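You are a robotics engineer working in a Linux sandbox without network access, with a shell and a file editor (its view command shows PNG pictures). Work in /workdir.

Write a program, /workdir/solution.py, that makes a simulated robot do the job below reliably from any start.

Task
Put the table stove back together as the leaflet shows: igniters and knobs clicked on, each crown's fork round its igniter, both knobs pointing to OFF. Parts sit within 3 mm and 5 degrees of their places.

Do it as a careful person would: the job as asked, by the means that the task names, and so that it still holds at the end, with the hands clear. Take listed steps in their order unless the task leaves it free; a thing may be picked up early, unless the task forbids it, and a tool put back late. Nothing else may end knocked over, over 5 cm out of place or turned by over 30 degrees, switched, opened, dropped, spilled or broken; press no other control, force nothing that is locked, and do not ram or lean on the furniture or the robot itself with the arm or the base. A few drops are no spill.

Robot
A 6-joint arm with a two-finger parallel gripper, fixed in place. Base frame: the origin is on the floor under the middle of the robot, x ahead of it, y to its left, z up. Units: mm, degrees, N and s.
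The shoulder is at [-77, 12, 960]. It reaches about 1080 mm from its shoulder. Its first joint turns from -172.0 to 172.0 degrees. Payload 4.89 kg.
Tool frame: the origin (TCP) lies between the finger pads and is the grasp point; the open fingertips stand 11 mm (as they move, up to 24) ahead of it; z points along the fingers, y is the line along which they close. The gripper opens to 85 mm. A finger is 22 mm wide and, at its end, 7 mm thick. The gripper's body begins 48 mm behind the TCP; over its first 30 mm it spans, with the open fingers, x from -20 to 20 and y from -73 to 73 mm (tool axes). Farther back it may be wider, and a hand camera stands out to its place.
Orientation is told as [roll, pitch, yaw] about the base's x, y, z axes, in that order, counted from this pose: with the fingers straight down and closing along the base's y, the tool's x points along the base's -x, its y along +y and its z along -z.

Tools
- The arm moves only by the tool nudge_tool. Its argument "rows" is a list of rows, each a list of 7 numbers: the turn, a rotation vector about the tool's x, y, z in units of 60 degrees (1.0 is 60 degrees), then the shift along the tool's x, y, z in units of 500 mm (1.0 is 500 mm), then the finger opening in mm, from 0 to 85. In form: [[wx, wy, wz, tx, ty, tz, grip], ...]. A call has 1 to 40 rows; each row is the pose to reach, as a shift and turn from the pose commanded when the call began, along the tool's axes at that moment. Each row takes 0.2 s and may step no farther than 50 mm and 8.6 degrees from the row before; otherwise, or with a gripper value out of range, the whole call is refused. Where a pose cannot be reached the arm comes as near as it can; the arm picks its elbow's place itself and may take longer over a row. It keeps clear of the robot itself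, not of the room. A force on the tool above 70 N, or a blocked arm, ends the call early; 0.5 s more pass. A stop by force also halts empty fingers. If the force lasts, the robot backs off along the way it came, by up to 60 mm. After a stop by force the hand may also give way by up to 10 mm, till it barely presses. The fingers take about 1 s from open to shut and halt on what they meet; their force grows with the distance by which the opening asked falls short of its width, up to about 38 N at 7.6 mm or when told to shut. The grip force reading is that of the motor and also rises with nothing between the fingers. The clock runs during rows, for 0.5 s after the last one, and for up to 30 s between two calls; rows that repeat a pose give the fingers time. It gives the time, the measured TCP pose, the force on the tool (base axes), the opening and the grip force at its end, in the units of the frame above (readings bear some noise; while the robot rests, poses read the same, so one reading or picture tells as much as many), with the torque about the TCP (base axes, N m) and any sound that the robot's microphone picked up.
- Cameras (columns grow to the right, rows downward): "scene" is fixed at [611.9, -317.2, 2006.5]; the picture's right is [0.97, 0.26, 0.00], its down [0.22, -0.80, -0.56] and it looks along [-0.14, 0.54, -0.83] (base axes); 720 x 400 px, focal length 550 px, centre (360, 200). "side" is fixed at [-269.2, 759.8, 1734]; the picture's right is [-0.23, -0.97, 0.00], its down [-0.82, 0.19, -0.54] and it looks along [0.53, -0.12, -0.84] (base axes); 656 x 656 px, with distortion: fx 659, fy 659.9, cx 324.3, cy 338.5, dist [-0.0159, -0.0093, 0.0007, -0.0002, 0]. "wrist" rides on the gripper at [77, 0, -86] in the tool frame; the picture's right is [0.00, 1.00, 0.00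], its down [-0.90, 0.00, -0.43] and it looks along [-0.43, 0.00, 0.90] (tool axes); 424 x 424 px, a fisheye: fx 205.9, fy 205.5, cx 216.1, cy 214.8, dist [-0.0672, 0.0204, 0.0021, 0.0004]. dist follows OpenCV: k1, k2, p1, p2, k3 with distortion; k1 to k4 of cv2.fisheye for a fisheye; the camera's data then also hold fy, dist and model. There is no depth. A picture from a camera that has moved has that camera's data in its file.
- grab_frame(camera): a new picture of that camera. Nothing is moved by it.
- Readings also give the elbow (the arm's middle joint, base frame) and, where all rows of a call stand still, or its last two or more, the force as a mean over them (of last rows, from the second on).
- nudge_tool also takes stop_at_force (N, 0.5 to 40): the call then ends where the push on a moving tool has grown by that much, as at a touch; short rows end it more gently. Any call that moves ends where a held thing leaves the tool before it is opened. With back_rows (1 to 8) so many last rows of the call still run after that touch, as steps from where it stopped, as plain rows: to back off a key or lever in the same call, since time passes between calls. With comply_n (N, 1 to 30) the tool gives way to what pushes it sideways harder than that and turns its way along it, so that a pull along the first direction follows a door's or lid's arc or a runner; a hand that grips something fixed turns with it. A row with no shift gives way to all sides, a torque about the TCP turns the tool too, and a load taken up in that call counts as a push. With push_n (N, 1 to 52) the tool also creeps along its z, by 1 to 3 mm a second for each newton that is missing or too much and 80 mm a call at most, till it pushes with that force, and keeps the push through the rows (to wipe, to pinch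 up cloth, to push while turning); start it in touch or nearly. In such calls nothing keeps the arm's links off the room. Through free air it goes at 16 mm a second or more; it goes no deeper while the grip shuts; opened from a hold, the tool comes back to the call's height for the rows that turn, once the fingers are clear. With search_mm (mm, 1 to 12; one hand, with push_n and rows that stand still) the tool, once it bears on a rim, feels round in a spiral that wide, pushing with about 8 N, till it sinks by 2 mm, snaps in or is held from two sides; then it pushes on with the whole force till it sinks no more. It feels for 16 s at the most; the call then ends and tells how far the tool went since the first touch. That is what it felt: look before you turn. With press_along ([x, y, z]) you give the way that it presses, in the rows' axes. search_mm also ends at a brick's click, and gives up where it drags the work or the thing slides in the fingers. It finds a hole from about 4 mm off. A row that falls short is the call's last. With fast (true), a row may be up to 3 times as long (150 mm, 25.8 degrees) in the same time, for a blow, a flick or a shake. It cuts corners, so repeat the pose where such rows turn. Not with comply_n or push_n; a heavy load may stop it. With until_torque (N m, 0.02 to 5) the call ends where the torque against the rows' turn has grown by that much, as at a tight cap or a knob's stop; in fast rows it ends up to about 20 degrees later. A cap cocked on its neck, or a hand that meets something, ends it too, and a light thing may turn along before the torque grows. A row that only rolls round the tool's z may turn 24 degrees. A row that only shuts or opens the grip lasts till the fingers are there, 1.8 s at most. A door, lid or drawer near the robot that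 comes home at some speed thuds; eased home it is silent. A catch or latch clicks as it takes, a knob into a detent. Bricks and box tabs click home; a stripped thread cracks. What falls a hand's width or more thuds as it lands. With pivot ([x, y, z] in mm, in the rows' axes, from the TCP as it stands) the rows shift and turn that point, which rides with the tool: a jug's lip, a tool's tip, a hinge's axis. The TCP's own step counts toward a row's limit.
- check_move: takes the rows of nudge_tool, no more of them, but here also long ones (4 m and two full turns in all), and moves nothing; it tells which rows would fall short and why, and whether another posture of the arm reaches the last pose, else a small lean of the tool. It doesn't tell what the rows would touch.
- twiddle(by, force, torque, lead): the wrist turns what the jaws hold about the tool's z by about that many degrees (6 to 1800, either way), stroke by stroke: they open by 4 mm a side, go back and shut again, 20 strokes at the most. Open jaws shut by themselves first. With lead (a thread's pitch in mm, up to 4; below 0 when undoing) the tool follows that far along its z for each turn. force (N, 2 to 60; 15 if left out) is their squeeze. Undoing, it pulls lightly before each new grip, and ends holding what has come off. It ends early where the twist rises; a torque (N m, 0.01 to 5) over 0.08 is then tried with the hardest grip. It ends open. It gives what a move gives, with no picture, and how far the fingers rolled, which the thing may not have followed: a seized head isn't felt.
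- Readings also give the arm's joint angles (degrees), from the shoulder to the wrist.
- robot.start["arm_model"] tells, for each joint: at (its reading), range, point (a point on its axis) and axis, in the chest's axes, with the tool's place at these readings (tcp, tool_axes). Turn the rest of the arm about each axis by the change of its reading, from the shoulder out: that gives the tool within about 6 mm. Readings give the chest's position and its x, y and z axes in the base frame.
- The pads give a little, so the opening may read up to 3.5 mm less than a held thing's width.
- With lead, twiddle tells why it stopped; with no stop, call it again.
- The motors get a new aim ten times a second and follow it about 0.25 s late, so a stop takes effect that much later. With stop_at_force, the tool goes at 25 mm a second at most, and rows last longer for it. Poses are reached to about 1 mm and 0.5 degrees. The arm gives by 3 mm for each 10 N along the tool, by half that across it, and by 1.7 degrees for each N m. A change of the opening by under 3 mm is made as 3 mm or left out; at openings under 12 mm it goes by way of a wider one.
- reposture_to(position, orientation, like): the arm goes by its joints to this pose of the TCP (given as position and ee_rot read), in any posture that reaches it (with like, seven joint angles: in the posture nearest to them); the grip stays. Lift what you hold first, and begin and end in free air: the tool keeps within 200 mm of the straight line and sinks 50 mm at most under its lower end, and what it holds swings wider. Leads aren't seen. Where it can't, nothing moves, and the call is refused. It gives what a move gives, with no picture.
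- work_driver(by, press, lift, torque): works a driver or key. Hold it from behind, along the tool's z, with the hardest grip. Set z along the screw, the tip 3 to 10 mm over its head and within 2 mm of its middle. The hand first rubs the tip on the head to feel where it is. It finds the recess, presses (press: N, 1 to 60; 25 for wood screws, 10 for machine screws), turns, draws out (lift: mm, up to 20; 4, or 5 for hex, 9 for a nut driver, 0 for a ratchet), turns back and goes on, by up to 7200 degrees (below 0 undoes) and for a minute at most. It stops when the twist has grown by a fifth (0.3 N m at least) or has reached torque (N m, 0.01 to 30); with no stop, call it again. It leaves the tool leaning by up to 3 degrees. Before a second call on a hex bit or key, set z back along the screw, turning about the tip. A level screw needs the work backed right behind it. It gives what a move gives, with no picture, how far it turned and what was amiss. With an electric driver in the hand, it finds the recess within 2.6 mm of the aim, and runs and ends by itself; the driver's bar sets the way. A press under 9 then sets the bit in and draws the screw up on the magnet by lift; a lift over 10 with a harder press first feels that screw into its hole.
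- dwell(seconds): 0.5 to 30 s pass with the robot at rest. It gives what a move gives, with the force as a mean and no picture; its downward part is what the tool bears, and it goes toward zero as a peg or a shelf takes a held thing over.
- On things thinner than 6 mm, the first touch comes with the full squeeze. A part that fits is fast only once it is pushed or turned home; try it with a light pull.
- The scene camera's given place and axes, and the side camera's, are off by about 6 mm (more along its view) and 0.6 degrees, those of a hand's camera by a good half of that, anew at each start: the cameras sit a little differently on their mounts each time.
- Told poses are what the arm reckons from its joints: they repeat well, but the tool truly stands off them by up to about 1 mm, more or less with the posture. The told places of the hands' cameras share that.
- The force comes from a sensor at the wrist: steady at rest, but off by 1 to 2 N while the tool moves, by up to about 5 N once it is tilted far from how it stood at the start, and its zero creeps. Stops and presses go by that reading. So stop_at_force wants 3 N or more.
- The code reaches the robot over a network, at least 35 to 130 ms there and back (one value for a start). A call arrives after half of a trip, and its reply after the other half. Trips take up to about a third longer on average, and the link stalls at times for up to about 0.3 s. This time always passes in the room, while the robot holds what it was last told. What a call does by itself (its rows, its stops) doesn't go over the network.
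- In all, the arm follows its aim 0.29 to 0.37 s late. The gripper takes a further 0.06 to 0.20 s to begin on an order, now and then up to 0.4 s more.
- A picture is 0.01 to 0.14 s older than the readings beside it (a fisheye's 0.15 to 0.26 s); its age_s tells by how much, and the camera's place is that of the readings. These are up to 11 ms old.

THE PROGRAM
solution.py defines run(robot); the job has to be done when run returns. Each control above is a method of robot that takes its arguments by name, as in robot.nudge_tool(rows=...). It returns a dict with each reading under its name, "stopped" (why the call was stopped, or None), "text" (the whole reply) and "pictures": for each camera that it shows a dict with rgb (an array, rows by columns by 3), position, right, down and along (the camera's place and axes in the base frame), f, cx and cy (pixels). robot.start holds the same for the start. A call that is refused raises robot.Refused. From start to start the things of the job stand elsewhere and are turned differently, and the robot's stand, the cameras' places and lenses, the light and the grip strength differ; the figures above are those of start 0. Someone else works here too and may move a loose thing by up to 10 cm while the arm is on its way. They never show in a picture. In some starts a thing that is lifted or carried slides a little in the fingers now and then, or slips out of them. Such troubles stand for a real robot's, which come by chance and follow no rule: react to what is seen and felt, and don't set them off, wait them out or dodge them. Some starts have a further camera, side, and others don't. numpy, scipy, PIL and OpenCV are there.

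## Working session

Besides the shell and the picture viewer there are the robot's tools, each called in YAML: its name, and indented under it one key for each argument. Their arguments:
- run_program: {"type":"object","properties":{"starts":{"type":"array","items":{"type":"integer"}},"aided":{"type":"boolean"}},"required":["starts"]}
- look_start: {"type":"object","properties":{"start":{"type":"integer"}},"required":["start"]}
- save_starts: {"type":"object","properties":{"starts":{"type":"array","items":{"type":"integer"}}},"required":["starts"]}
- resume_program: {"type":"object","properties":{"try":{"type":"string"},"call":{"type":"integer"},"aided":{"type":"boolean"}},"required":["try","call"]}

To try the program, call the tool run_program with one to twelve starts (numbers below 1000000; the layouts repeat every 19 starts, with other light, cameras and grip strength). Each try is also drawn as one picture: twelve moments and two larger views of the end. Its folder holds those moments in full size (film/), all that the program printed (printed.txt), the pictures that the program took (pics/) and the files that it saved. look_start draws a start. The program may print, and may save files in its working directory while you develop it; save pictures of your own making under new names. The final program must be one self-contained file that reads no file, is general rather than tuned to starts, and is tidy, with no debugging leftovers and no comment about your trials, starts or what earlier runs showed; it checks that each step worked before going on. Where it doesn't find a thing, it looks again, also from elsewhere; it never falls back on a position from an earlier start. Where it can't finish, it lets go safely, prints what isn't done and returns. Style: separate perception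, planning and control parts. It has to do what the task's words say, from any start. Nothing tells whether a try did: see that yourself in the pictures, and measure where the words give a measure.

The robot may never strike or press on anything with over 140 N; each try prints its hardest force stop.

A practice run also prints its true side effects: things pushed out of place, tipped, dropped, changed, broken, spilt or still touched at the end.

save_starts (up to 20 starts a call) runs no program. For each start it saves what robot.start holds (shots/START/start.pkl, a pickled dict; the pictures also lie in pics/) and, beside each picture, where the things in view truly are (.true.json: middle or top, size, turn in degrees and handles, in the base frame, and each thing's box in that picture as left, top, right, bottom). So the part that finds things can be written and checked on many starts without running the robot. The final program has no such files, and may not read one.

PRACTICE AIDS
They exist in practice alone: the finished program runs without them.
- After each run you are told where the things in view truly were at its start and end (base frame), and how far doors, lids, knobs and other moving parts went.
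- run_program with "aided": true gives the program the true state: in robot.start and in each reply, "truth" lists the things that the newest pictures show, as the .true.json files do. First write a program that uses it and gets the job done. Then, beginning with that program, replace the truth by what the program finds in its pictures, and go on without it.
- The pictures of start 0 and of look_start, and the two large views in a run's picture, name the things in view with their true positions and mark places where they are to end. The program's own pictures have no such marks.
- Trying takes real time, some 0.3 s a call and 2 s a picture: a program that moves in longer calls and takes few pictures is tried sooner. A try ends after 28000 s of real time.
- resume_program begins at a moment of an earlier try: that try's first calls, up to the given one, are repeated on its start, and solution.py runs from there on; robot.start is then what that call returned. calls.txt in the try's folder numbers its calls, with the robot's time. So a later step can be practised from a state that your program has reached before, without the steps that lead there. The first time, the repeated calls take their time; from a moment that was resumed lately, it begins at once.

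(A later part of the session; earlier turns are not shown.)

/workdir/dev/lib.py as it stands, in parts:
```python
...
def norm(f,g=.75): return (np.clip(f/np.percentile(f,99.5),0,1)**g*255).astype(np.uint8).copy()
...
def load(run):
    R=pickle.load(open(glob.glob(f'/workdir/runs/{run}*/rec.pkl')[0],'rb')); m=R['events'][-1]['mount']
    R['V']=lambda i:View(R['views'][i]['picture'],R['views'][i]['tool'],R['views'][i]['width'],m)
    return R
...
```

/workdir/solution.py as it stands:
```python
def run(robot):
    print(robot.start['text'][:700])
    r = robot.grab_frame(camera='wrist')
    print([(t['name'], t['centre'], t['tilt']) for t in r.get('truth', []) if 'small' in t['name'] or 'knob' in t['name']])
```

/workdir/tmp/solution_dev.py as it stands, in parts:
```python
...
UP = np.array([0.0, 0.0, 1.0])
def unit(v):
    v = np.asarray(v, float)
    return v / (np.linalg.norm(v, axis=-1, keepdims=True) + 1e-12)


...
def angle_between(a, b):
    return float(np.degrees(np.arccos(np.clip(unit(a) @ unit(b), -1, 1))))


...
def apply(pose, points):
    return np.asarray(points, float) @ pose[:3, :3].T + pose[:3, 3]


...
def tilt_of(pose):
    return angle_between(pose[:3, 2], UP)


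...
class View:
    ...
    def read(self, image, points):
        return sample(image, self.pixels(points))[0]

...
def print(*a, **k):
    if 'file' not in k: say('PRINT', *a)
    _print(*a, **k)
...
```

```bash
cd /workdir && cp tmp/solution_dev.py solution.py && cd dev && cat > u10.py <<'E'
exec(open('lib.py').read())
import gc
TRUE = {'large crown': 'large burner crown', 'small crown': 'small burner crown', 'large cap': 'large burner cap', 'small cap': 'small burner cap', 'knob': 'stove knob'}
D=[]
for d in sorted(glob.glob('/workdir/runs/0[12][0-9]*/rec.pkl')):
    run=d.split('/')[-2]
    if int(run[:3])<15: continue
    R=pickle.load(open(d,'rb'))
    if not R['events']: continue
    m=R['events'][-1]['mount']; first=False
    for e in R['events']:
        if e['kind']=='pick': first=True
        if e['kind']=='hold':
            v=R['views'][e['last']]; M=BY[e['held'][0]]
            T=[t for t in v['truth'] if t['name']==TRUE.get(M.name,M.name)]
            if T:
                t=min(T,key=lambda t:np.linalg.norm((v['tool']@e['before'])[:3,3]-t['centre']))
                D.append(dict(run=run,first=first,view=dict(picture=v['picture'],tool=v['tool'],width=v['width']),mount=m,before=e['before'],held=e['held'],truth=t))
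            first=False
    del R; gc.collect()
pickle.dump(D,open('holds.pkl','wb')); print(len(D))
E
python3 u10.py; cat > u11.py <<'E'
exec(open('lib.py').read())
D=pickle.load(open('holds.pkl','rb'))
def err(d,pose):
    M=BY[d['held'][0]]; T=d['view']['tool']; P=T@pose; c=apply(P,(M.hull.min(0)*[1,1,0]+M.hull.max(0))/2); e=d['truth']['centre']-c
    y=unit(T[:3,1]*[1,1,0]); x=np.cross(y,UP); x*=np.sign(x@T[:3,0]); return np.r_[e@x,e@y,e[2],d['truth']['tilt']-tilt_of(P)]
if __name__=='__main__':
  for name in BY:
    E=[(err(d,d['before']),err(d,d['held'][1]),d) for d in D if d['held'][0]==name and d['first']]
    A=np.array([e[0] for e in E]); B=np.array([e[1] for e in E]); med=np.median(A,0)
    print(name,len(E),'median',med,'mad',np.median(abs(A-med),0),'after mad',np.median(abs(B-np.median(B,0)),0))
    for a,b,d in E:
        if (abs(a-med)[:3].max()>1.8 or abs(a[3])>2.6) and name!='drip ring' or abs(b-np.median(B,0))[:3].max()>1.8 or abs(b[3])>2.6: print('    ',d['run'],'true-nominal',a-med,' left',b-np.median(B,0),'lean',round(angle_between(d['view']['tool'][:3,2],-UP)))
E
python3 u11.py
```

```text
453
igniter 58 median [0.15 0.01 0.11 0.66] mad [0.33 0.26 0.44 0.24] after mad [0.38 0.3  0.43 0.24]
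     017_start57 true-nominal [0.34 0.47 0.68 2.04]  left [0.29 0.46 0.68 2.04] lean 8
     017_start61 true-nominal [ -0.11   0.32  -2.97 177.12]  left [  0.91   0.49  -3.53 171.66] lean 8
     017_start64 true-nominal [  0.05  -0.25  -0.46 178.2 ]  left [  3.01  -0.5   -1.98 178.25] lean 8
drip ring 63 median [0.1  0.39 0.01 0.78] mad [0.61 0.6  0.78 0.2 ] after mad [0.35 0.44 0.86 0.44]
     015_start41 true-nominal [ 1.03  0.02  0.7  -0.88]  left [ 0.89 -1.84 -2.84 -2.09] lean 0
     015_start41 true-nominal [ 0.12 -2.12 -4.41  3.82]  left [ 0.66  0.78 -3.52 -1.59] lean 0
     015_start41 true-nominal [ 0.93  0.91 -0.1  -0.88]  left [ 0.22 -0.93 -2.4  -2.23] lean 0
     015_start41 true-nominal [-0.21  2.07 -8.29 10.08]  left [ 0.    2.28 -7.96 10.6 ] lean 0
     015_start41 true-nominal [-0.45  1.77 -7.83  8.81]  left [-0.24  1.99 -7.5   9.33] lean 0
     015_start41 true-nominal [ 0.61  0.6  -0.81 -0.92]  left [ 0.68 -1.09 -3.21 -2.23] lean 0
     015_start41 true-nominal [ 0.16 -1.31  0.82  1.08]  left [ 0.1   0.49 -3.2   1.52] lean 0
     015_start41 true-nominal [ 0.14  0.61 -0.31 -0.18]  left [ 0.24 -1.09 -2.9  -2.01] lean 0
     015_start48 true-nominal [ 0.12  2.26 -7.95  9.81]  left [ 0.34  2.48 -7.62 10.33] lean 0
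     015_start48 true-nominal [ 0.12  2.86 -8.69 11.12]  left [ 0.34  3.08 -8.36 11.64] lean 0
     015_start48 true-nominal [-0.22  2.34 -6.28  8.5 ]  left [-0.01  2.56 -5.94  9.02] lean 1
     018_start70 true-nominal [-3.94  0.81 -7.25  4.  ]  left [-1.4   0.9  -7.41  3.77] lean 14
     018_start70 true-nominal [ 0.12  0.74 -6.4   2.91]  left [-0.18  0.81 -5.91  1.11] lean 14
mixer tube 65 median [-0.04 -0.03  0.94  0.46] mad [0.58 0.21 0.51 0.66] after mad [0.56 0.22 0.52 0.66]
     015_start41 true-nominal [ 0.74  0.23 -0.41  3.4 ]  left [ 0.58  0.46 -0.65  2.82] lean 8
     015_start48 true-nominal [ 1.12 -0.28  1.56  2.54]  left [ 1.93 -0.21  0.85  2.22] lean 0
     017_start57 true-nominal [-1.75  0.42  1.38  6.23]  left [ 0.77  0.43  1.   -1.44] lean 8
     017_start57 true-nominal [-2.44  0.08  0.39  8.13]  left [ 0.26  0.27  0.21 -1.  ] lean 8
     017_start57 true-nominal [-1.61  0.71  1.26  3.44]  left [1.45 0.68 2.6  2.35] lean 8
     017_start67 true-nominal [ 0.3  -0.56  3.22  2.44]  left [ 0.2  -0.59  3.22  3.  ] lean 8
     017_start67 true-nominal [-0.65 -0.61  2.73  4.32]  left [-0.75 -0.64  2.73  4.88] lean 8
     017_start68 true-nominal [0.8  0.12 2.37 3.22]  left [0.71 0.09 2.37 3.78] lean 8
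     017_start68 true-nominal [-1.34 -0.91  1.19  5.04]  left [ 0.8  -0.93  1.57  2.11] lean 9
     017_start68 true-nominal [ 0.32 -0.18  1.31  5.13]  left [ 0.46 -0.22  0.8   2.57] lean 8
     017_start68 true-nominal [-0.95 -0.14  0.39  4.4 ]  left [ 0.56 -0.21  0.9   2.13] lean 8
     021_start88 true-nominal [ 0.22 -0.06 -3.29 -0.66]  left [-3.51  0.06 -3.93 -7.93] lean 0
     021_start88 true-nominal [-0.11  0.38 -3.71 -0.56]  left [-0.21  0.35 -3.71  0.  ] lean 0
pan support 46 median [-0.02  0.03 -0.99 -0.14] mad [0.38 0.26 0.52 0.08] after mad [0.27 0.29 0.37 0.17]
     015_start39 true-nominal [ 1.01  0.27 -2.81  4.04]  left [-1.08  0.01 -1.45  2.52] lean 0
     017_start67 true-nominal [ 0.36  0.57  2.19 -0.18]  left [ 0.12  0.48  1.92 -0.44] lean 0
     018_start63 true-nominal [-1.75 -0.31 -2.82  3.73]  left [ 0.16 -0.35  0.02  0.2 ] lean 0
     019_start72 true-nominal [-1.93 -0.01 -3.49  3.47]  left [ 0.   -0.16  0.06  0.15] lean 1
knob 46 median [ 0.13  0.12  0.25 -0.1 ] mad [0.21 0.26 0.44 0.31] after mad [0.25 0.26 0.53 0.28]
     017_start67 true-nominal [-0.13  0.36  1.98  0.69]  left [-0.16  0.36  1.94  0.69] lean 0
     018_start63 true-nominal [-1.28 -0.16 -5.56  0.69]  left [-1.3  -0.16 -5.59  0.69] lean 0
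     018_start63 true-nominal [-0.57  0.02 -3.47  0.68]  left [-0.6   0.02 -3.51  0.68] lean 0
     019_start75 true-nominal [-0.27 -0.09 -5.   -0.04]  left [-0.29 -0.09 -5.03 -0.04] lean 0
large crown 25 median [-0.08 -0.1   0.37 -0.14] mad [0.26 0.22 0.42 0.14] after mad [0.29 0.26 0.29 0.2 ]
     019_start80 true-nominal [-8.34  3.18  0.   -0.16]  left [-8.36  3.18 -0.16 -0.1 ] lean 8
     021_start72 true-nominal [ 0.19 -0.28 -2.8   0.92]  left [-0.35 -0.44 -0.51  0.14] lean 0
small crown 25 median [-0.01  0.19  0.56 -0.2 ] mad [0.21 0.35 0.28 0.1 ] after mad [0.22 0.33 0.27 0.12]
     017_start67 true-nominal [-0.04  0.09  2.27 -0.08]  left [-0.07  0.16  2.15 -0.06] lean 0
large cap 25 median [-0.    0.15  1.71 -0.1 ] mad [0.28 0.24 0.38 0.22] after mad [0.35 0.23 0.4  0.38]
     015_start48 true-nominal [ 0.07 -0.32 -0.42 -0.18]  left [-2.72 -0.18 -2.05 -2.42] lean 0
     021_start80 true-nominal [ 0.   -0.47  0.48  2.8 ]  left [ 0.23 -0.47  0.44  2.8 ] lean 0
     023_start105 true-nominal [-0.25  0.83 -1.86 -0.22]  left [-0.02  0.83 -1.89 -0.22] lean 0
small cap 24 median [-0.18 -0.05  1.96 -0.05] mad [0.22 0.33 0.37 0.36] after mad [0.28 0.37 0.55 0.26]
     015_start48 true-nominal [ -0.13  -0.16   3.68 154.95]  left [  3.89  -0.51   1.92 155.09] lean 8
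     018_start63 true-nominal [ 0.33  0.15 -3.23  0.73]  left [  2.43   0.38   1.21 -13.59] lean 0
     019_start72 true-nominal [-0.21  0.7  -0.76  0.44]  left [  0.15   0.04   2.67 -16.36] lean 1
```

```bash
cd /workdir; wc -l src/*.py; cat build.sh; cat src/00_head.py src/10_geometry.py src/20_models.py
```

```text
   11 src/00_head.py
  230 src/10_geometry.py
  173 src/20_models.py
  191 src/30_vision.py
  180 src/33_room.py
  400 src/35_search.py
  364 src/40_planning.py
  120 src/50_arm.py
  339 src/60_job.py
 2008 total
#!/bin/bash
cd /workdir; cat src/*.py > solution.py; [ "$1" = dev ] && cat dev/probe.py >> solution.py; python3 -c "import ast;ast.parse(open('solution.py').read())"; wc -l solution.py
"""Reassembles a two-burner table stove as its leaflet shows."""

import re
from collections import namedtuple
from contextlib import suppress
from functools import lru_cache
from itertools import combinations, product

import cv2
import numpy as np
from scipy.spatial.transform import Rotation


# ======================================================================================
# Geometry
# ======================================================================================

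UP = np.array([0.0, 0.0, 1.0])


def unit(v):
    v = np.asarray(v, float)
    return v / (np.linalg.norm(v, axis=-1, keepdims=True) + 1e-12)


def wrap(angle, period=360.0):
    return (angle + period / 2) % period - period / 2


def heading(v):
    return float(np.degrees(np.arctan2(v[1], v[0])))


def angle_between(a, b):
    return float(np.degrees(np.arccos(np.clip(unit(a) @ unit(b), -1, 1))))


def shift(x=0.0, y=0.0, z=0.0):
    pose = np.eye(4)
    pose[:3, 3] = x, y, z
    return pose


def turn(x=0.0, y=0.0, z=0.0):
    """The pose turned by a rotation vector in degrees."""
    pose = np.eye(4)
    pose[:3, :3] = cv2.Rodrigues(np.radians([x, y, z]).astype(float))[0]
    return pose


def twist(step):
    """A pose from three shifts and a rotation vector."""
    return shift(*step[:3]) @ turn(*step[3:])


def untwist(pose):
    return np.r_[pose[:3, 3], Rotation.from_matrix(pose[:3, :3]).as_rotvec(degrees=True)]


def inverse(pose):
    result = np.eye(4)
    result[:3, :3] = pose[:3, :3].T
    result[:3, 3] = -pose[:3, :3].T @ pose[:3, 3]
    return result


def apply(pose, points):
    return np.asarray(points, float) @ pose[:3, :3].T + pose[:3, 3]


def frame(origin, z, x):
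    """The pose at origin with the given z axis, and its x axis as near to x as can be."""
    z = unit(z)
    y = unit(np.cross(z, x))
    pose = shift(*origin)
    pose[:3, :3] = np.column_stack([np.cross(y, z), y, z])
    return pose


def blend(a, b, share):
    return a @ twist(untwist(inverse(a) @ b) * share)


def gap(a, b):
    """Distance and angle between two poses."""
    step = untwist(inverse(a) @ b)
    return float(np.linalg.norm(step[:3])), float(np.linalg.norm(step[3:]))


def tilt_of(pose):
    return angle_between(pose[:3, 2], UP)


def raised(pose, height):
    return shift(z=height) @ pose


def spins(step):
    return [turn(z=angle) for angle in range(0, 360, step)]


def ramp(value, nought, one):
    return float(np.clip((value - nought) / (one - nought), 0, 1))


def is_lying(pose):
    return 45 < tilt_of(pose) < 135


def slab_span(origins, directions, low, high):
    """Where rays enter and leave the space between low and high, axis by axis."""
    directions = np.where(np.abs(directions) < 1e-9, 1e-9, directions)
    a, b = (low - origins) / directions, (high - origins) / directions
    return np.minimum(a, b), np.maximum(a, b)


def circle_span(origins, directions, radius):
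    """Where rays enter and leave an endless cylinder round the z axis."""
    a = np.sum(directions[:, :2] ** 2, 1) + 1e-12
    b = np.sum(origins[:, :2] * directions[:, :2], 1)
    square = b * b - a * (np.sum(origins[:, :2] ** 2, 1) - radius ** 2)
    root = np.sqrt(np.maximum(square, 0))
    return (np.where(square > 0, (-b - root) / a, np.inf),
            np.where(square > 0, (-b + root) / a, np.inf))


def circle(radius, z, spacing):
    """Points on a level circle and its direction at each."""
    angles = np.linspace(0, 2 * np.pi, max(12, int(2 * np.pi * radius / spacing)), endpoint=False)
    c, s = np.cos(angles), np.sin(angles)
    return np.column_stack([radius * c, radius * s, z + 0 * c]), np.column_stack([-s, c, 0 * c])


def segment(a, b, spacing):
    """Points on a line, clear of its ends, and its direction at each."""
    a, b = np.asarray(a, float), np.asarray(b, float)
    count = max(1, int(np.linalg.norm(b - a) / spacing))
    shares = (np.arange(count) + 1.0) / (count + 1)
    return a + shares[:, None] * (b - a), np.tile(unit(b - a), (count, 1))


class Round:
    """An upright cylinder, with or without a bore."""

    def __init__(self, radius, low, high, bore=0.0, at=(0.0, 0.0), shade=None, spacing=None):
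        self.radius, self.low, self.high, self.bore = radius, low, high, bore
        self.top = high
        self.pose, self.shade, self.spacing = shift(*at), shade, spacing

    def edges(self, eye, spacing):
        lines = [circle(self.radius, self.high, spacing)]
        if self.bore:
            lines.append(circle(self.bore, self.high, spacing))
        if self.high > self.low:
            lines.append(circle(self.radius, self.low, spacing))
            if self.bore:
                lines.append(circle(self.bore, self.low, spacing))
            distance = np.hypot(*eye[:2])
            if distance > 1.5 * self.radius:
                for side in (-1, 1):
                    angle = np.arctan2(eye[1], eye[0]) + side * np.arccos(self.radius / distance)
                    x, y = self.radius * np.cos(angle), self.radius * np.sin(angle)
                    lines.append(segment([x, y, self.low], [x, y, self.high], spacing))
        return lines

    def core(self):
        """Points well inside."""
        radius = (self.radius + self.bore) / 2
        return np.vstack([circle(radius, z, radius)[0] for z in np.linspace(self.low, self.high, 5)[1:4]])

    def blocks(self, origins, directions):
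        start, end = slab_span(origins[:, 2], directions[:, 2], self.low, self.high)
        enter, leave = circle_span(origins, directions, self.radius)
        start, end = np.maximum(np.maximum(start, enter), 0), np.minimum(end, leave)
        if not self.bore:
            return end >= start
        enter, leave = circle_span(origins, directions, self.bore)
        return (np.minimum(end, enter) >= start) | (end >= np.maximum(start, leave))

    def distance(self, points):
        radial = np.hypot(points[:, 0], points[:, 1])
        sideways = radial - self.radius
        if self.bore:
            sideways = np.maximum(sideways, self.bore - radial)
        excess = np.column_stack([sideways, np.maximum(self.low - points[:, 2], points[:, 2] - self.high)])
        return np.linalg.norm(np.maximum(excess, 0), axis=1) + np.minimum(excess.max(1), 0)


class Lip(Round):
    """A wall round a bore, of which only some circles (radius, height) show as edges."""

    def __init__(self, radius, low, high, bore, circles):
        super().__init__(radius, low, high, bore)
        self.circles = circles

    def edges(self, eye, spacing):
        return [circle(radius, z, spacing) for radius, z in self.circles]


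class Block:
    """A box between two corners."""

    def __init__(self, low, high, pose=np.eye(4), shade=None, spacing=None):
        self.low, self.high = np.minimum(low, high).astype(float), np.maximum(low, high).astype(float)
        self.top = self.high[2]
        self.pose, self.shade, self.spacing = pose, shade, spacing

    def edges(self, eye, spacing):
        return self.lines(spacing)

    @lru_cache(maxsize=None)
    def lines(self, spacing):
        corners = list(product(*zip(self.low, self.high)))
        return [segment(a, b, spacing) for a, b in combinations(sorted(set(corners)), 2)
                if sum(p != q for p, q in zip(a, b)) == 1]

    def core(self):
        shares = np.linspace(0.15, 0.85, 5)[:, None]
        longest = np.arange(3) == np.argmax(self.high - self.low)
        return self.low + (self.high - self.low) * np.where(longest, shares, 0.5)

    def blocks(self, origins, directions):
        start, end = slab_span(origins, directions, self.low, self.high)
        return end.min(1) >= np.maximum(start.max(1), 0)

    def distance(self, points):
        excess = np.maximum(self.low - points, points - self.high)
        return np.linalg.norm(np.maximum(excess, 0), axis=1) + np.minimum(excess.max(1), 0)


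def blocked(solids, origins, directions):
    """Which rays meet one of the solids."""
    result = np.zeros(len(origins), bool)
    for solid in solids:
        back = inverse(solid.pose)
        result |= solid.blocks(apply(back, origins), directions @ back[:3, :3].T)
    return result


def distance_to(solids, points):
    return np.min([solid.distance(apply(inverse(solid.pose), points)) for solid in solids], 0)


# ======================================================================================
# Models (mm). A part's origin is the middle of its underside, its z points up when fitted.
# The stove's origin is the middle of its top, its x points to the small burner, its y to the back.
# ======================================================================================

BLACK, WHITE, BRASS, METAL = "black", "white", "brass", "metal"

STOVE_HALF = np.array([202.0, 127.0])
STOVE_HEIGHT = 60.0
USUAL_STOVE_TOP = 800.0
MAT_HEIGHT = 8.0
BURNER_Y, PIN_Y, SPINDLE_Y = 35.0, -1.0, -88.0
Burner = namedtuple("Burner", "name x cup_radius crown_radius")
BURNERS = (Burner("large", -100.0, 26.0, 29.0), Burner("small", 100.0, 20.0, 23.0))


def stove_solids():
    solids = [Block([*-STOVE_HALF, -STOVE_HEIGHT], [*STOVE_HALF, 0], spacing=12)]
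    for burner in BURNERS:
        x = burner.x
        solids += [Round(42.3, 0, 3, at=(x, BURNER_Y), spacing=8),
                   Round(burner.cup_radius, 5, 16.5, bore=12.4, at=(x, BURNER_Y), spacing=5),
                   Round(2, 5, 12.3, at=(x, PIN_Y), shade=BRASS),
                   Round(2.9, 0, 11, at=(x, SPINDLE_Y), shade=BRASS),
                   Round(2, 0, 0, at=(x, SPINDLE_Y + 25))]
        solids += [Round(4.7, 0, 6, at=(x + dx, BURNER_Y + dy), shade=BLACK)
                   for dx, dy in product((-63.2, 63.2), repeat=2)]
    return solids


def mat_solids(margin=0):
    """The drying mats to both sides of the stove, each with its peg; x points away from the robot."""
    mats = [Block([-155 - margin, side * (220 - margin), 0], [185 + margin, side * (500 + margin), MAT_HEIGHT],
                  spacing=8) for side in (-1, 1)]
    return mats + [Round(2 + margin, MAT_HEIGHT, 16, at=(81, side * 265)) for side in (-1, 1)]


def tip_length(opening):
    """How far the fingertips stand ahead of the TCP."""
    return np.sqrt(57.0 ** 2 - ((opening - 11) / 2) ** 2) - 32.5


@lru_cache(maxsize=None)
def hand_solids(opening):
    """The gripper and its camera in the tool frame."""
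    tip, half = tip_length(opening), opening / 2
    solids = [Block([-62, -45, -220], [45, 45, -66]),
              Block([45, -22, -130], [100, 22, -76]),
              Block([-20, -45 - half * 0.66, -80], [20, 45 + half * 0.66, -48])]
    for side in (-1, 1):
        solids += [Block([-11, side * half, tip - 38], [11, side * (half + 7), tip]),
                   Block([-8, side * half, tip - 38], [8, side * (half + 13), tip - 8]),
                   Block([-14, side * (half + 2), tip - 70], [14, side * (half + 30), tip - 30])]
    return solids


@lru_cache(maxsize=None)
def hand_points(opening):
    return np.vstack([line[0] for solid in hand_solids(opening) for line in solid.lines(5)]
                     + [list(product(*zip(solid.low, solid.high))) for solid in hand_solids(opening)])


def crown_solids(radius):
    """The body and the two prongs of the fork."""
    fork = [Block([side * 6.5, 3 - radius, 3], [side * 10.4, -41, 7], shade=METAL) for side in (-1, 1)]
    return [Round(radius, 0, 20.7, bore=13, shade=METAL)] + fork


def cap_solids(radius):
    return [Round(radius, 8, 14.4, shade=BLACK), Round(11, 0, 8, shade=BLACK)]


def support_solids():
    bars = [([-75, -75, 0], [75, -69, 8]), ([-3, -75, 8], [3, -69, 52]), ([-3, -71, 49], [3, -36, 57.5])]
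    return [Block(low, high, turn(z=angle), shade=BLACK, spacing=5)
            for angle in (0, 90, 180, 270) for low, high in bars]


# A way to lie on a level surface: the pose above it, the height of the edges by which the thing
# is first spotted from above, and the turns at which those edges are tried.
Rest = namedtuple("Rest", "pose face turns")


def standing(face, turns=(0,)):
    return Rest(np.eye(4), face, turns)


def lying(radius, length):
    return Rest(shift(-length / 2, 0, radius) @ turn(y=90), radius, range(0, 180, 15))


def upturned(height, face):
    return Rest(shift(z=height) @ turn(y=180), face, (0,))


class Model:
    """A rigid thing; symmetry is the turn about z after which it is the same, 0 if it is round.

    The unseen solids take up room, but aren't sought in pictures. The rests are the usual ways for
    the thing to lie, the spills are further ones in which a fall may leave it.
    """

    def __init__(self, name, solids, shade=None, rests=(), spills=(), symmetry=0, unseen=()):
        self.name, self.solids, self.shade, self.symmetry = name, solids, shade, symmetry
        self.rests, self.spills = list(rests), list(spills)
        clouds = [apply(solid.pose, np.vstack([line[0] for line in solid.edges(UP, 6)]))
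                  for solid in (*solids, *unseen)]
        self.hull = np.vstack(clouds)
        self.starts = np.cumsum([0] + [len(cloud) for cloud in clouds[:-1]])
        self.core = np.vstack([apply(solid.pose, solid.core()) for solid in solids])
        self.height = np.vstack(clouds[:len(solids)])[:, 2].max()
        self.radius = np.hypot(self.hull[:, 0], self.hull[:, 1]).max()
        self.is_large = self.radius > 50

    def middle(self, pose):
        return apply(pose, [0, 0, self.height / 2])

    def lowest(self, pose):
        return apply(pose, self.hull)[:, 2].min()

    def resting_at(self, pose, point):
        """The pose moved so that the middle is over the point, and the lowest part level with it."""
        return shift(*(point[:2] - self.middle(pose)[:2]), point[2] - self.lowest(pose)) @ pose

    def settled(self, pose, floor):
        """The pose tipped about the middle to the nearest way to rest, and set on the floor."""
        tip = min((tilt_of(rest.pose) - tilt_of(pose) for rest in self.rests + self.spills), key=abs)
        tipped = turn(*tip * unit(np.cross(UP, pose[:3, 2]))) @ pose
        return self.resting_at(tipped, np.r_[self.middle(pose)[:2], floor])

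    def end_for_end(self, pose):
        return pose @ shift(z=self.height) @ turn(x=180)


STOVE = Model("stove", stove_solids(), rests=[standing(3, range(0, 360, 3))], symmetry=360)
MATS = Model("mats", mat_solids(), symmetry=360)
LEAFLET = Model("leaflet", [Block([0, -210, 0], [0, 210, 297], turn(y=30), spacing=10)], symmetry=360,
                unseen=[Block([0, -210, z], [0, 210, z], turn(y=30)) for z in range(30, 297, 30)])
IGNITER = Model("igniter", [Round(5.5, 0, 25, shade=WHITE)], WHITE, [standing(25), lying(5.5, 25)],
                unseen=[Round(1, 25, 29.5)])
RING = Model("drip ring", [Lip(65, 2.6, 10.6, 62, [(65.4, 11), (61.3, 2.2)]),
                           Lip(46, 0.3, 7.4, 43.6, [(43.4, 7.7), (43.5, 0)])], METAL, [standing(10)],
             unseen=[Round(65.6, 0, 0, bore=55)])
TUBE = Model("mixer tube", [Round(12, 0, 26, bore=7, shade=BRASS)], BRASS, [standing(26), lying(12, 26)])
CROWNS = [Model(f"{burner.name} crown", crown_solids(burner.crown_radius), METAL, [standing(20.7)],
                [upturned(20.7, 20.7), lying(burner.crown_radius, 20.7)], symmetry=360) for burner in BURNERS]
CAPS = [Model(f"{burner.name} cap", cap_solids(burner.crown_radius), BLACK, [standing(12)], [upturned(14.4, 4)])
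        for burner in BURNERS]
SUPPORT = Model("pan support", support_solids(), BLACK, [standing(4, range(0, 90, 3))], symmetry=90)
KNOB = Model("knob", [Round(19, 0, 12, shade=BLACK), Block([-5.8, -17.3, 12], [5.8, 17.3, 27], shade=BLACK),
                      Block([-1.7, 2.8, 27], [1.7, 17, 27.3], shade=WHITE)], BLACK, [standing(8)],
             [upturned(27.3, 22), lying(19, 27), Rest(shift(-10, 0, 22) @ turn(y=131), 18, range(0, 360, 30))],
             symmetry=360)


class Job:
    """A part and its seat on the stove."""

    def __init__(self, name, model, seat):
        self.name, self.model, self.seat = name, model, seat


def leaflet_jobs():
    """The parts and their seats on the stove, in the leaflet's order."""
    steps = [([IGNITER] * 2, PIN_Y, 5), ([RING] * 2, BURNER_Y, 0), ([TUBE] * 2, BURNER_Y, 5),
             (CROWNS, BURNER_Y, 16.7), (CAPS, BURNER_Y, 32), ([SUPPORT] * 2, BURNER_Y, 0), ([KNOB] * 2, SPINDLE_Y, 0)]
    return [Job(f"{burner.name} burner's {model.name.removeprefix(burner.name + ' ')}", model, shift(burner.x, y, z))
            for models, y, z in steps for model, burner in zip(models, BURNERS)]


JOBS = leaflet_jobs()
```

```bash
cd /workdir; cat src/60_job.py
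```

```text
# ======================================================================================
# Control: the job
# ======================================================================================

MOVES_PER_PART = 16
MOST_SURVEYS = 9
HINTS_PER_SURVEY = 6

# How far a part may have slid down the fingers without the hand's camera showing it.
UNSEEN_SLIDE = 6.0


class Finder:
    """Moves the hand's camera about to find the stove and its parts."""

    def __init__(self, arm, planner, room):
        self.arm, self.planner, self.room = arm, planner, room
        self.surveys = 0

    def places_to_seek_stove(self):
        pictures = self.arm.robot.start["pictures"]
        views = [View(picture) for name, picture in pictures.items() if name != "wrist"]
        yield from (pose[:3, 3] for pose in stove_guesses(views)[:3])
        for azimuth in (45, 10, 80, -25, 115, -60):
            yield apply(turn(z=azimuth), [600, 0, USUAL_STOVE_TOP])

    def find_stove(self):
        """Finds the stove, and by it the exact place of the camera on the hand."""
        for place in self.places_to_seek_stove():
            with suppress(Setback):
                view = self.arm.look_from(self.planner.stove_viewpoint(place))
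                self.room.stove = spot_stove(view)
                if self.room.stove is None:
                    continue
                views = [view] + [self.arm.look_from(pose) for pose in self.planner.calibration_viewpoints()]
                result = calibrate(self.room.stove, views)
                if result:
                    self.room.stove, self.arm.mount = result
                    return
        raise GaveUp("the stove was not found")

    def check_stove(self, view):
        """Corrects the stove's pose by a view of it; tells whether it still stood where it was."""
        room, held = self.room, self.arm.held
        covers = room.covers()[1:] + ([(held.model, view.tool @ held.pose)] if held else [])
        result = fit(STOVE, room.stove, [view], [0.7, 0.7, 0.2, 0.02, 0.02, 0.15], (4, 3, 2, 1.5), covers)
        if result.support[0] > 0.3:
            room.stove = result.pose
            return True
        stove = spot_stove(self.arm.look_from(self.planner.stove_viewpoint(room.stove[:3, 3])))
        if stove is not None and gap(stove, room.stove)[0] > 4:
            room.stove = shift(*stove[:2, 3], room.top) @ turn(z=heading(stove[:3, 0]))
        return False

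    def views_from(self, poses):
        self.arm.opening = FULL_OPENING
        return self.arm.look_from_all(poses)

    def close_views(self, hint, distance=100):
        poses = self.planner.close_viewpoints(hint, distance)
        return self.views_from(sorted(poses, key=lambda pose: gap(self.arm.aim, pose)[1]))

    def survey(self, tier, model=None):
        """Looks over the whole table for the parts of one kind, or else beside the stove for all parts."""
        room = self.room
        views = self.views_from(self.planner.survey_viewpoints(tier))
        self.surveys += 1
        if room.mats is None:
            room.mats = spot_mats(views, room.row_frame(), room.stove)
        if room.leaflet is None:
            room.leaflet = spot_leaflet(views, room.row_frame(), room.stove)
        wanted = [job.model for job in room.unfitted() if model in (None, job.model)]
        room.loose = [sighting for sighting in room.loose if sighting.model not in wanted]
        found = ranked(sighting for level, has_floor in levels(room)[:None if model else 1]
                       for sighting in spot_parts(wanted, views, room, level, has_floor))
        room.loose += distinct(found, 15)[:HINTS_PER_SURVEY] if model else found

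    def examine(self, hint, views):
        """The part at the hint, or else the best of its kind round about."""
        if len(views) < 2:
            return hint._replace(score=0.0)
        inspection = Inspection(hint.model, views, self.room)
        sighting = inspection.near(hint, 20)
        if hint.score == PLACED and sighting.score > FAINT and apart(sighting, hint) < 20 and hint.model is IGNITER:
            return sighting._replace(score=max(sighting.score, SURE))
        return sighting if sighting.score >= SURE else ranked([sighting, inspection.near(hint, 130)])[0]

    def inspect(self, hint):
        """Looks closely for a part, and from more sides where in doubt; gives the sighting and the views."""
        views = self.close_views(hint)
        sighting = self.examine(hint, views)
        if sighting.score < SURE and hint.score > 0.45:
            wide = self.views_from(self.planner.wide_viewpoints(hint))
            sighting = ranked([sighting, self.examine(hint, wide)])[0]
        if sighting.score > FAINT and apart(sighting, hint) > 25:
            views = self.close_views(sighting)
            sighting = self.examine(sighting, views)
        return sighting, views

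    def locate(self, model):
        """A loose part of this kind and the views that show it; looks from new places while none is sure.

        A doubtful one will do if it is near where one was known to be, or if two surveys show no better.
        """
        room, doubtful, will_do = self.room, [], False
        for tier in (0, 1, 2, None):
            for hint in room.hints(model):
                expected = room.is_well_known(hint)
                sighting, views = self.inspect(hint)
                room.forget(hint)
                if sighting.score >= SURE:
                    room.note(sighting._replace(score=max(hint.score, sighting.score)))
                    return sighting, views
                if sighting.score > LIKELY:
                    doubtful.append((sighting, views))
                    will_do |= expected
            exhausted = tier is None or self.surveys >= MOST_SURVEYS
            if doubtful and (will_do or tier == 2 or exhausted):
                sighting, views = max(doubtful, key=lambda pair: pair[0].score)
                room.note(sighting)
                return sighting, views
            if exhausted:
                raise GaveUp(f"no {model.name} was found")
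            room.upset |= tier > 0 and not doubtful
            self.survey(tier, model)

    def right_way_round(self, igniter, views):
        """The igniter with its z axis pointing away from the end that has the socket."""
        if is_lying(igniter.pose):
            views = [self.arm.look_from(pose) for pose in self.planner.end_viewpoints(igniter)]
            foot, top = (socket_darkness(igniter.pose, view) for view in views)
            wrong = top > foot
        else:
            socket_up = np.mean([socket_darkness(igniter.pose, view) for view in views]) > 0.39
            wrong = socket_up == (tilt_of(igniter.pose) < 90)
        return igniter._replace(pose=IGNITER.end_for_end(igniter.pose)) if wrong else igniter

    def is_in_place(self, job, views):
        sighting = Inspection(job.model, views, self.room).on_seat(job)
        return sighting.score > 0.2 and self.room.is_seated(job, sighting)


class Assembler:
    """Fits the parts one after the other."""

    def __init__(self, robot):
        self.room = Room(np.add(robot.start["chest position"], robot.start["arm_model"]["point"][0]))
        self.planner = Planner(self.room)
        self.arm = Arm(robot, self.planner)
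        self.finder = Finder(self.arm, self.planner, self.room)
        self.pressed_home = set()

    def close_on(self, tool, grasp, approach):
        """Lowers the open fingers round a part and shuts them; tells what is amiss, if anything."""
        arm = self.arm
        arm.move([backed(tool, approach)])
        if not arm.feel(tool, 4):
            if gap(arm.pose, tool)[0] > 3.5:
                return "met something beside"
            arm.move([backed(arm.aim, 0.7)])
        arm.grip(0)
        if not -4 < arm.width - grasp.width < 2.5:
            arm.grip(grasp.opening)
            return "not closed on"
        return None

    def pick(self, sighting, grasp, views):
        arm, room, model = self.arm, self.room, sighting.model
        tips = apply(sighting.pose @ grasp.tool, hand_points(grasp.opening))[:, 2].min()
        approach = apply(sighting.pose, model.hull)[:, 2].max() + 12 - tips
        arm.opening = grasp.opening
        room.misses.append((sighting, sighting.pose @ grasp.tool))
        view = arm.look_from(backed(sighting.pose @ grasp.tool, approach))
        if fit(model, sighting.pose, [view], [1] * 6, (3, 2), room.covers()).support[0] < min(0.2, sighting.score / 3):
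            raise Setback(f"the {model.name} is no longer where it was seen")
        tool = Inspection(model, views + [view], room).refined(sighting.pose) @ grasp.tool
        trouble = self.close_on(tool, grasp, approach)
        if trouble:
            arm.move([backed(arm.aim, approach)], 10)
            raise Setback(f"the fingers have {trouble} the {model.name}")
        miss = untwist(inverse(arm.pose) @ tool)
        arm.held = Hold(model, shift(miss[0], 0, miss[2]) @ inverse(grasp.tool), grasp.width)
        room.forget(sighting)
        room.misses.clear()
        arm.move([backed(arm.aim, approach)], 8)

    def release(self):
        """Lets go of the held part and draws the hand back; gives the part as it was let go."""
        sighting = self.arm.carried
        self.arm.let_go(round(self.arm.held.width) + 7)
        self.arm.move([backed(self.arm.aim, 30)], 8)
        return sighting

    def hand_at(self, goals):
        """The hand's pose that brings the held part to one of the goals."""
        tool, _ = self.planner.placing(self.arm.held, goals, self.room.things())
        if tool is None:
            raise Setback(f"the {self.arm.held.model.name} can't be set down as it is held")
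        return tool

    def put_down(self, goals):
        tool = self.hand_at(goals)
        self.arm.travel(raised(tool, 10))
        self.arm.aim = self.arm.pose
        self.arm.feel(raised(tool, -6), 3, step=2)
        self.room.note(self.release())

    def check_hold(self, view):
        self.arm.held = self.arm.held._replace(pose=spot_held(self.arm.held, view))

    def hand_at_seat(self, job):
        """The hand's pose that seats the held part, turned as little as can be from how it is now."""
        seat, held = self.room.seat(job).pose, self.arm.held.pose
        spin = heading((inverse(seat) @ self.arm.pose @ held)[:3, 0])
        if job.model.symmetry:
            spin -= wrap(spin, job.model.symmetry)
        return seat @ turn(z=spin) @ inverse(held)

    def insert(self, job):
        """Brings the held part down on its seat and presses it home; tells whether it went in."""
        arm, seating = self.arm, SEATINGS[job.model]
        tool, hover = self.hand_at(self.planner.seats(job)), seating.depth + 6
        for offset in ((0, 0, 0), (0, 0, 0), (1.5, 0, 2.5), (-1.5, 0, -2.5), (0, 1.5, 0), (0, -1.5, 0)):
            view = arm.look_from(raised(tool, hover))
            self.check_hold(view)
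            if not self.finder.check_stove(view):
                tool = self.hand_at(self.planner.seats(job))
                continue
            tool = self.hand_at_seat(job)
            aim = tool @ arm.held.pose @ shift(*offset[:2]) @ turn(z=offset[2]) @ inverse(arm.held.pose)
            arm.move([raised(aim, hover)])
            arm.clicked = False
            arm.feel(raised(aim, -3), 4, step=2)
            slack = seating.slack
            if arm.pose[2, 3] - tool[2, 3] > slack and arm.search(10, 4):
                slack += UNSEEN_SLIDE
            if arm.pose[2, 3] - tool[2, 3] < slack and (not seating.clicks or self.press_home()):
                return True
            arm.aim = arm.pose
            arm.move([raised(arm.aim, max(3, tool[2, 3] + hover - arm.aim[2, 3]))], 5)
        return False

    def press_home(self):
        arm = self.arm
        if not arm.clicked:
            arm.feel(raised(arm.aim, -22), 24, step=1.5)
        if not arm.clicked:
            arm.search(28, 3)
        return arm.clicked

    def check_seat(self, job):
        """Tells whether the part is seen on its seat; if not, it counts as loose again."""
        seat = self.room.seat(job)
        if self.finder.is_in_place(job, self.finder.close_views(seat, distance=70)):
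            return True
        self.room.note(seat)
        self.room.upset = True
        return False

    def advance(self, job):
        """Makes one move with a part; tells whether that has fitted it."""
        sighting, views = self.finder.locate(job.model)
        if self.room.is_seated(job, sighting) and (job in self.pressed_home or not SEATINGS[job.model].clicks):
            self.room.forget(sighting)
            return True
        if job.model is IGNITER and (not is_lying(sighting.pose) or self.planner.shows_both_ends(sighting)):
            sighting = self.finder.right_way_round(sighting, views)
        plan = self.planner.plan(job, sighting)
        if plan.grasp is None:
            raise GaveUp(f"the {job.model.name} is out of reach")
        self.pressed_home.discard(job)
        self.pick(sighting, plan.grasp, views)
        if not plan.seats:
            self.put_down(plan.goals)
            return False
        if not self.insert(job):
            raise Setback("it would not go in")
        self.pressed_home.add(job)
        self.release()
        return self.check_seat(job)

    def empty_hand(self, job):
        if self.arm.held:
            self.put_down(self.planner.aside(job, self.arm.carried))

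    def fit_part(self, job):
        for _ in range(MOVES_PER_PART):
            try:
                self.empty_hand(job)
                if self.advance(job):
                    self.room.fitted.append(job)
                    self.room.upset = False
                    return
            except Setback as setback:
                print(f"{job.name}: {setback}")
                if isinstance(setback, Slip):
                    self.room.note_fall(setback.model, setback.point)
        raise GaveUp(f"the {job.name} could not be fitted")

    def recheck(self):
        """Looks over the parts that lie on top; those that are out of place count as loose again."""
        for job in JOBS:
            if job.model in (*CAPS, SUPPORT, KNOB):
                self.room.fitted.remove(job)
                if self.check_seat(job):
                    self.room.fitted.append(job)

    def assemble(self):
        self.finder.find_stove()
        self.finder.survey(0)
        for job in JOBS:
            self.fit_part(job)
        self.recheck()
        for job in self.room.unfitted():
            self.fit_part(job)

    def withdraw(self):
        """Sets down what is still held, and lifts the empty hand clear."""
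        arm = self.arm
        if arm.held:
            with suppress(Setback):
                self.empty_hand(self.room.unfitted()[0])
        if arm.held:
            with suppress(Setback):
                arm.feel(raised(arm.aim, -250), 4)
            arm.let_go(round(arm.width) + 10)
        arm.move([self.planner.within_reach(raised(arm.aim, max(0, self.room.top + 220 - arm.aim[2, 3])))], 20)


def run(robot):
    assembler = Assembler(robot)
    try:
        assembler.assemble()
        print("The stove is assembled.")
    except GaveUp as trouble:
        print(f"Stopped, as {trouble}. Not fitted: {', '.join(job.name for job in assembler.room.unfitted())}.")
    assembler.withdraw()
```

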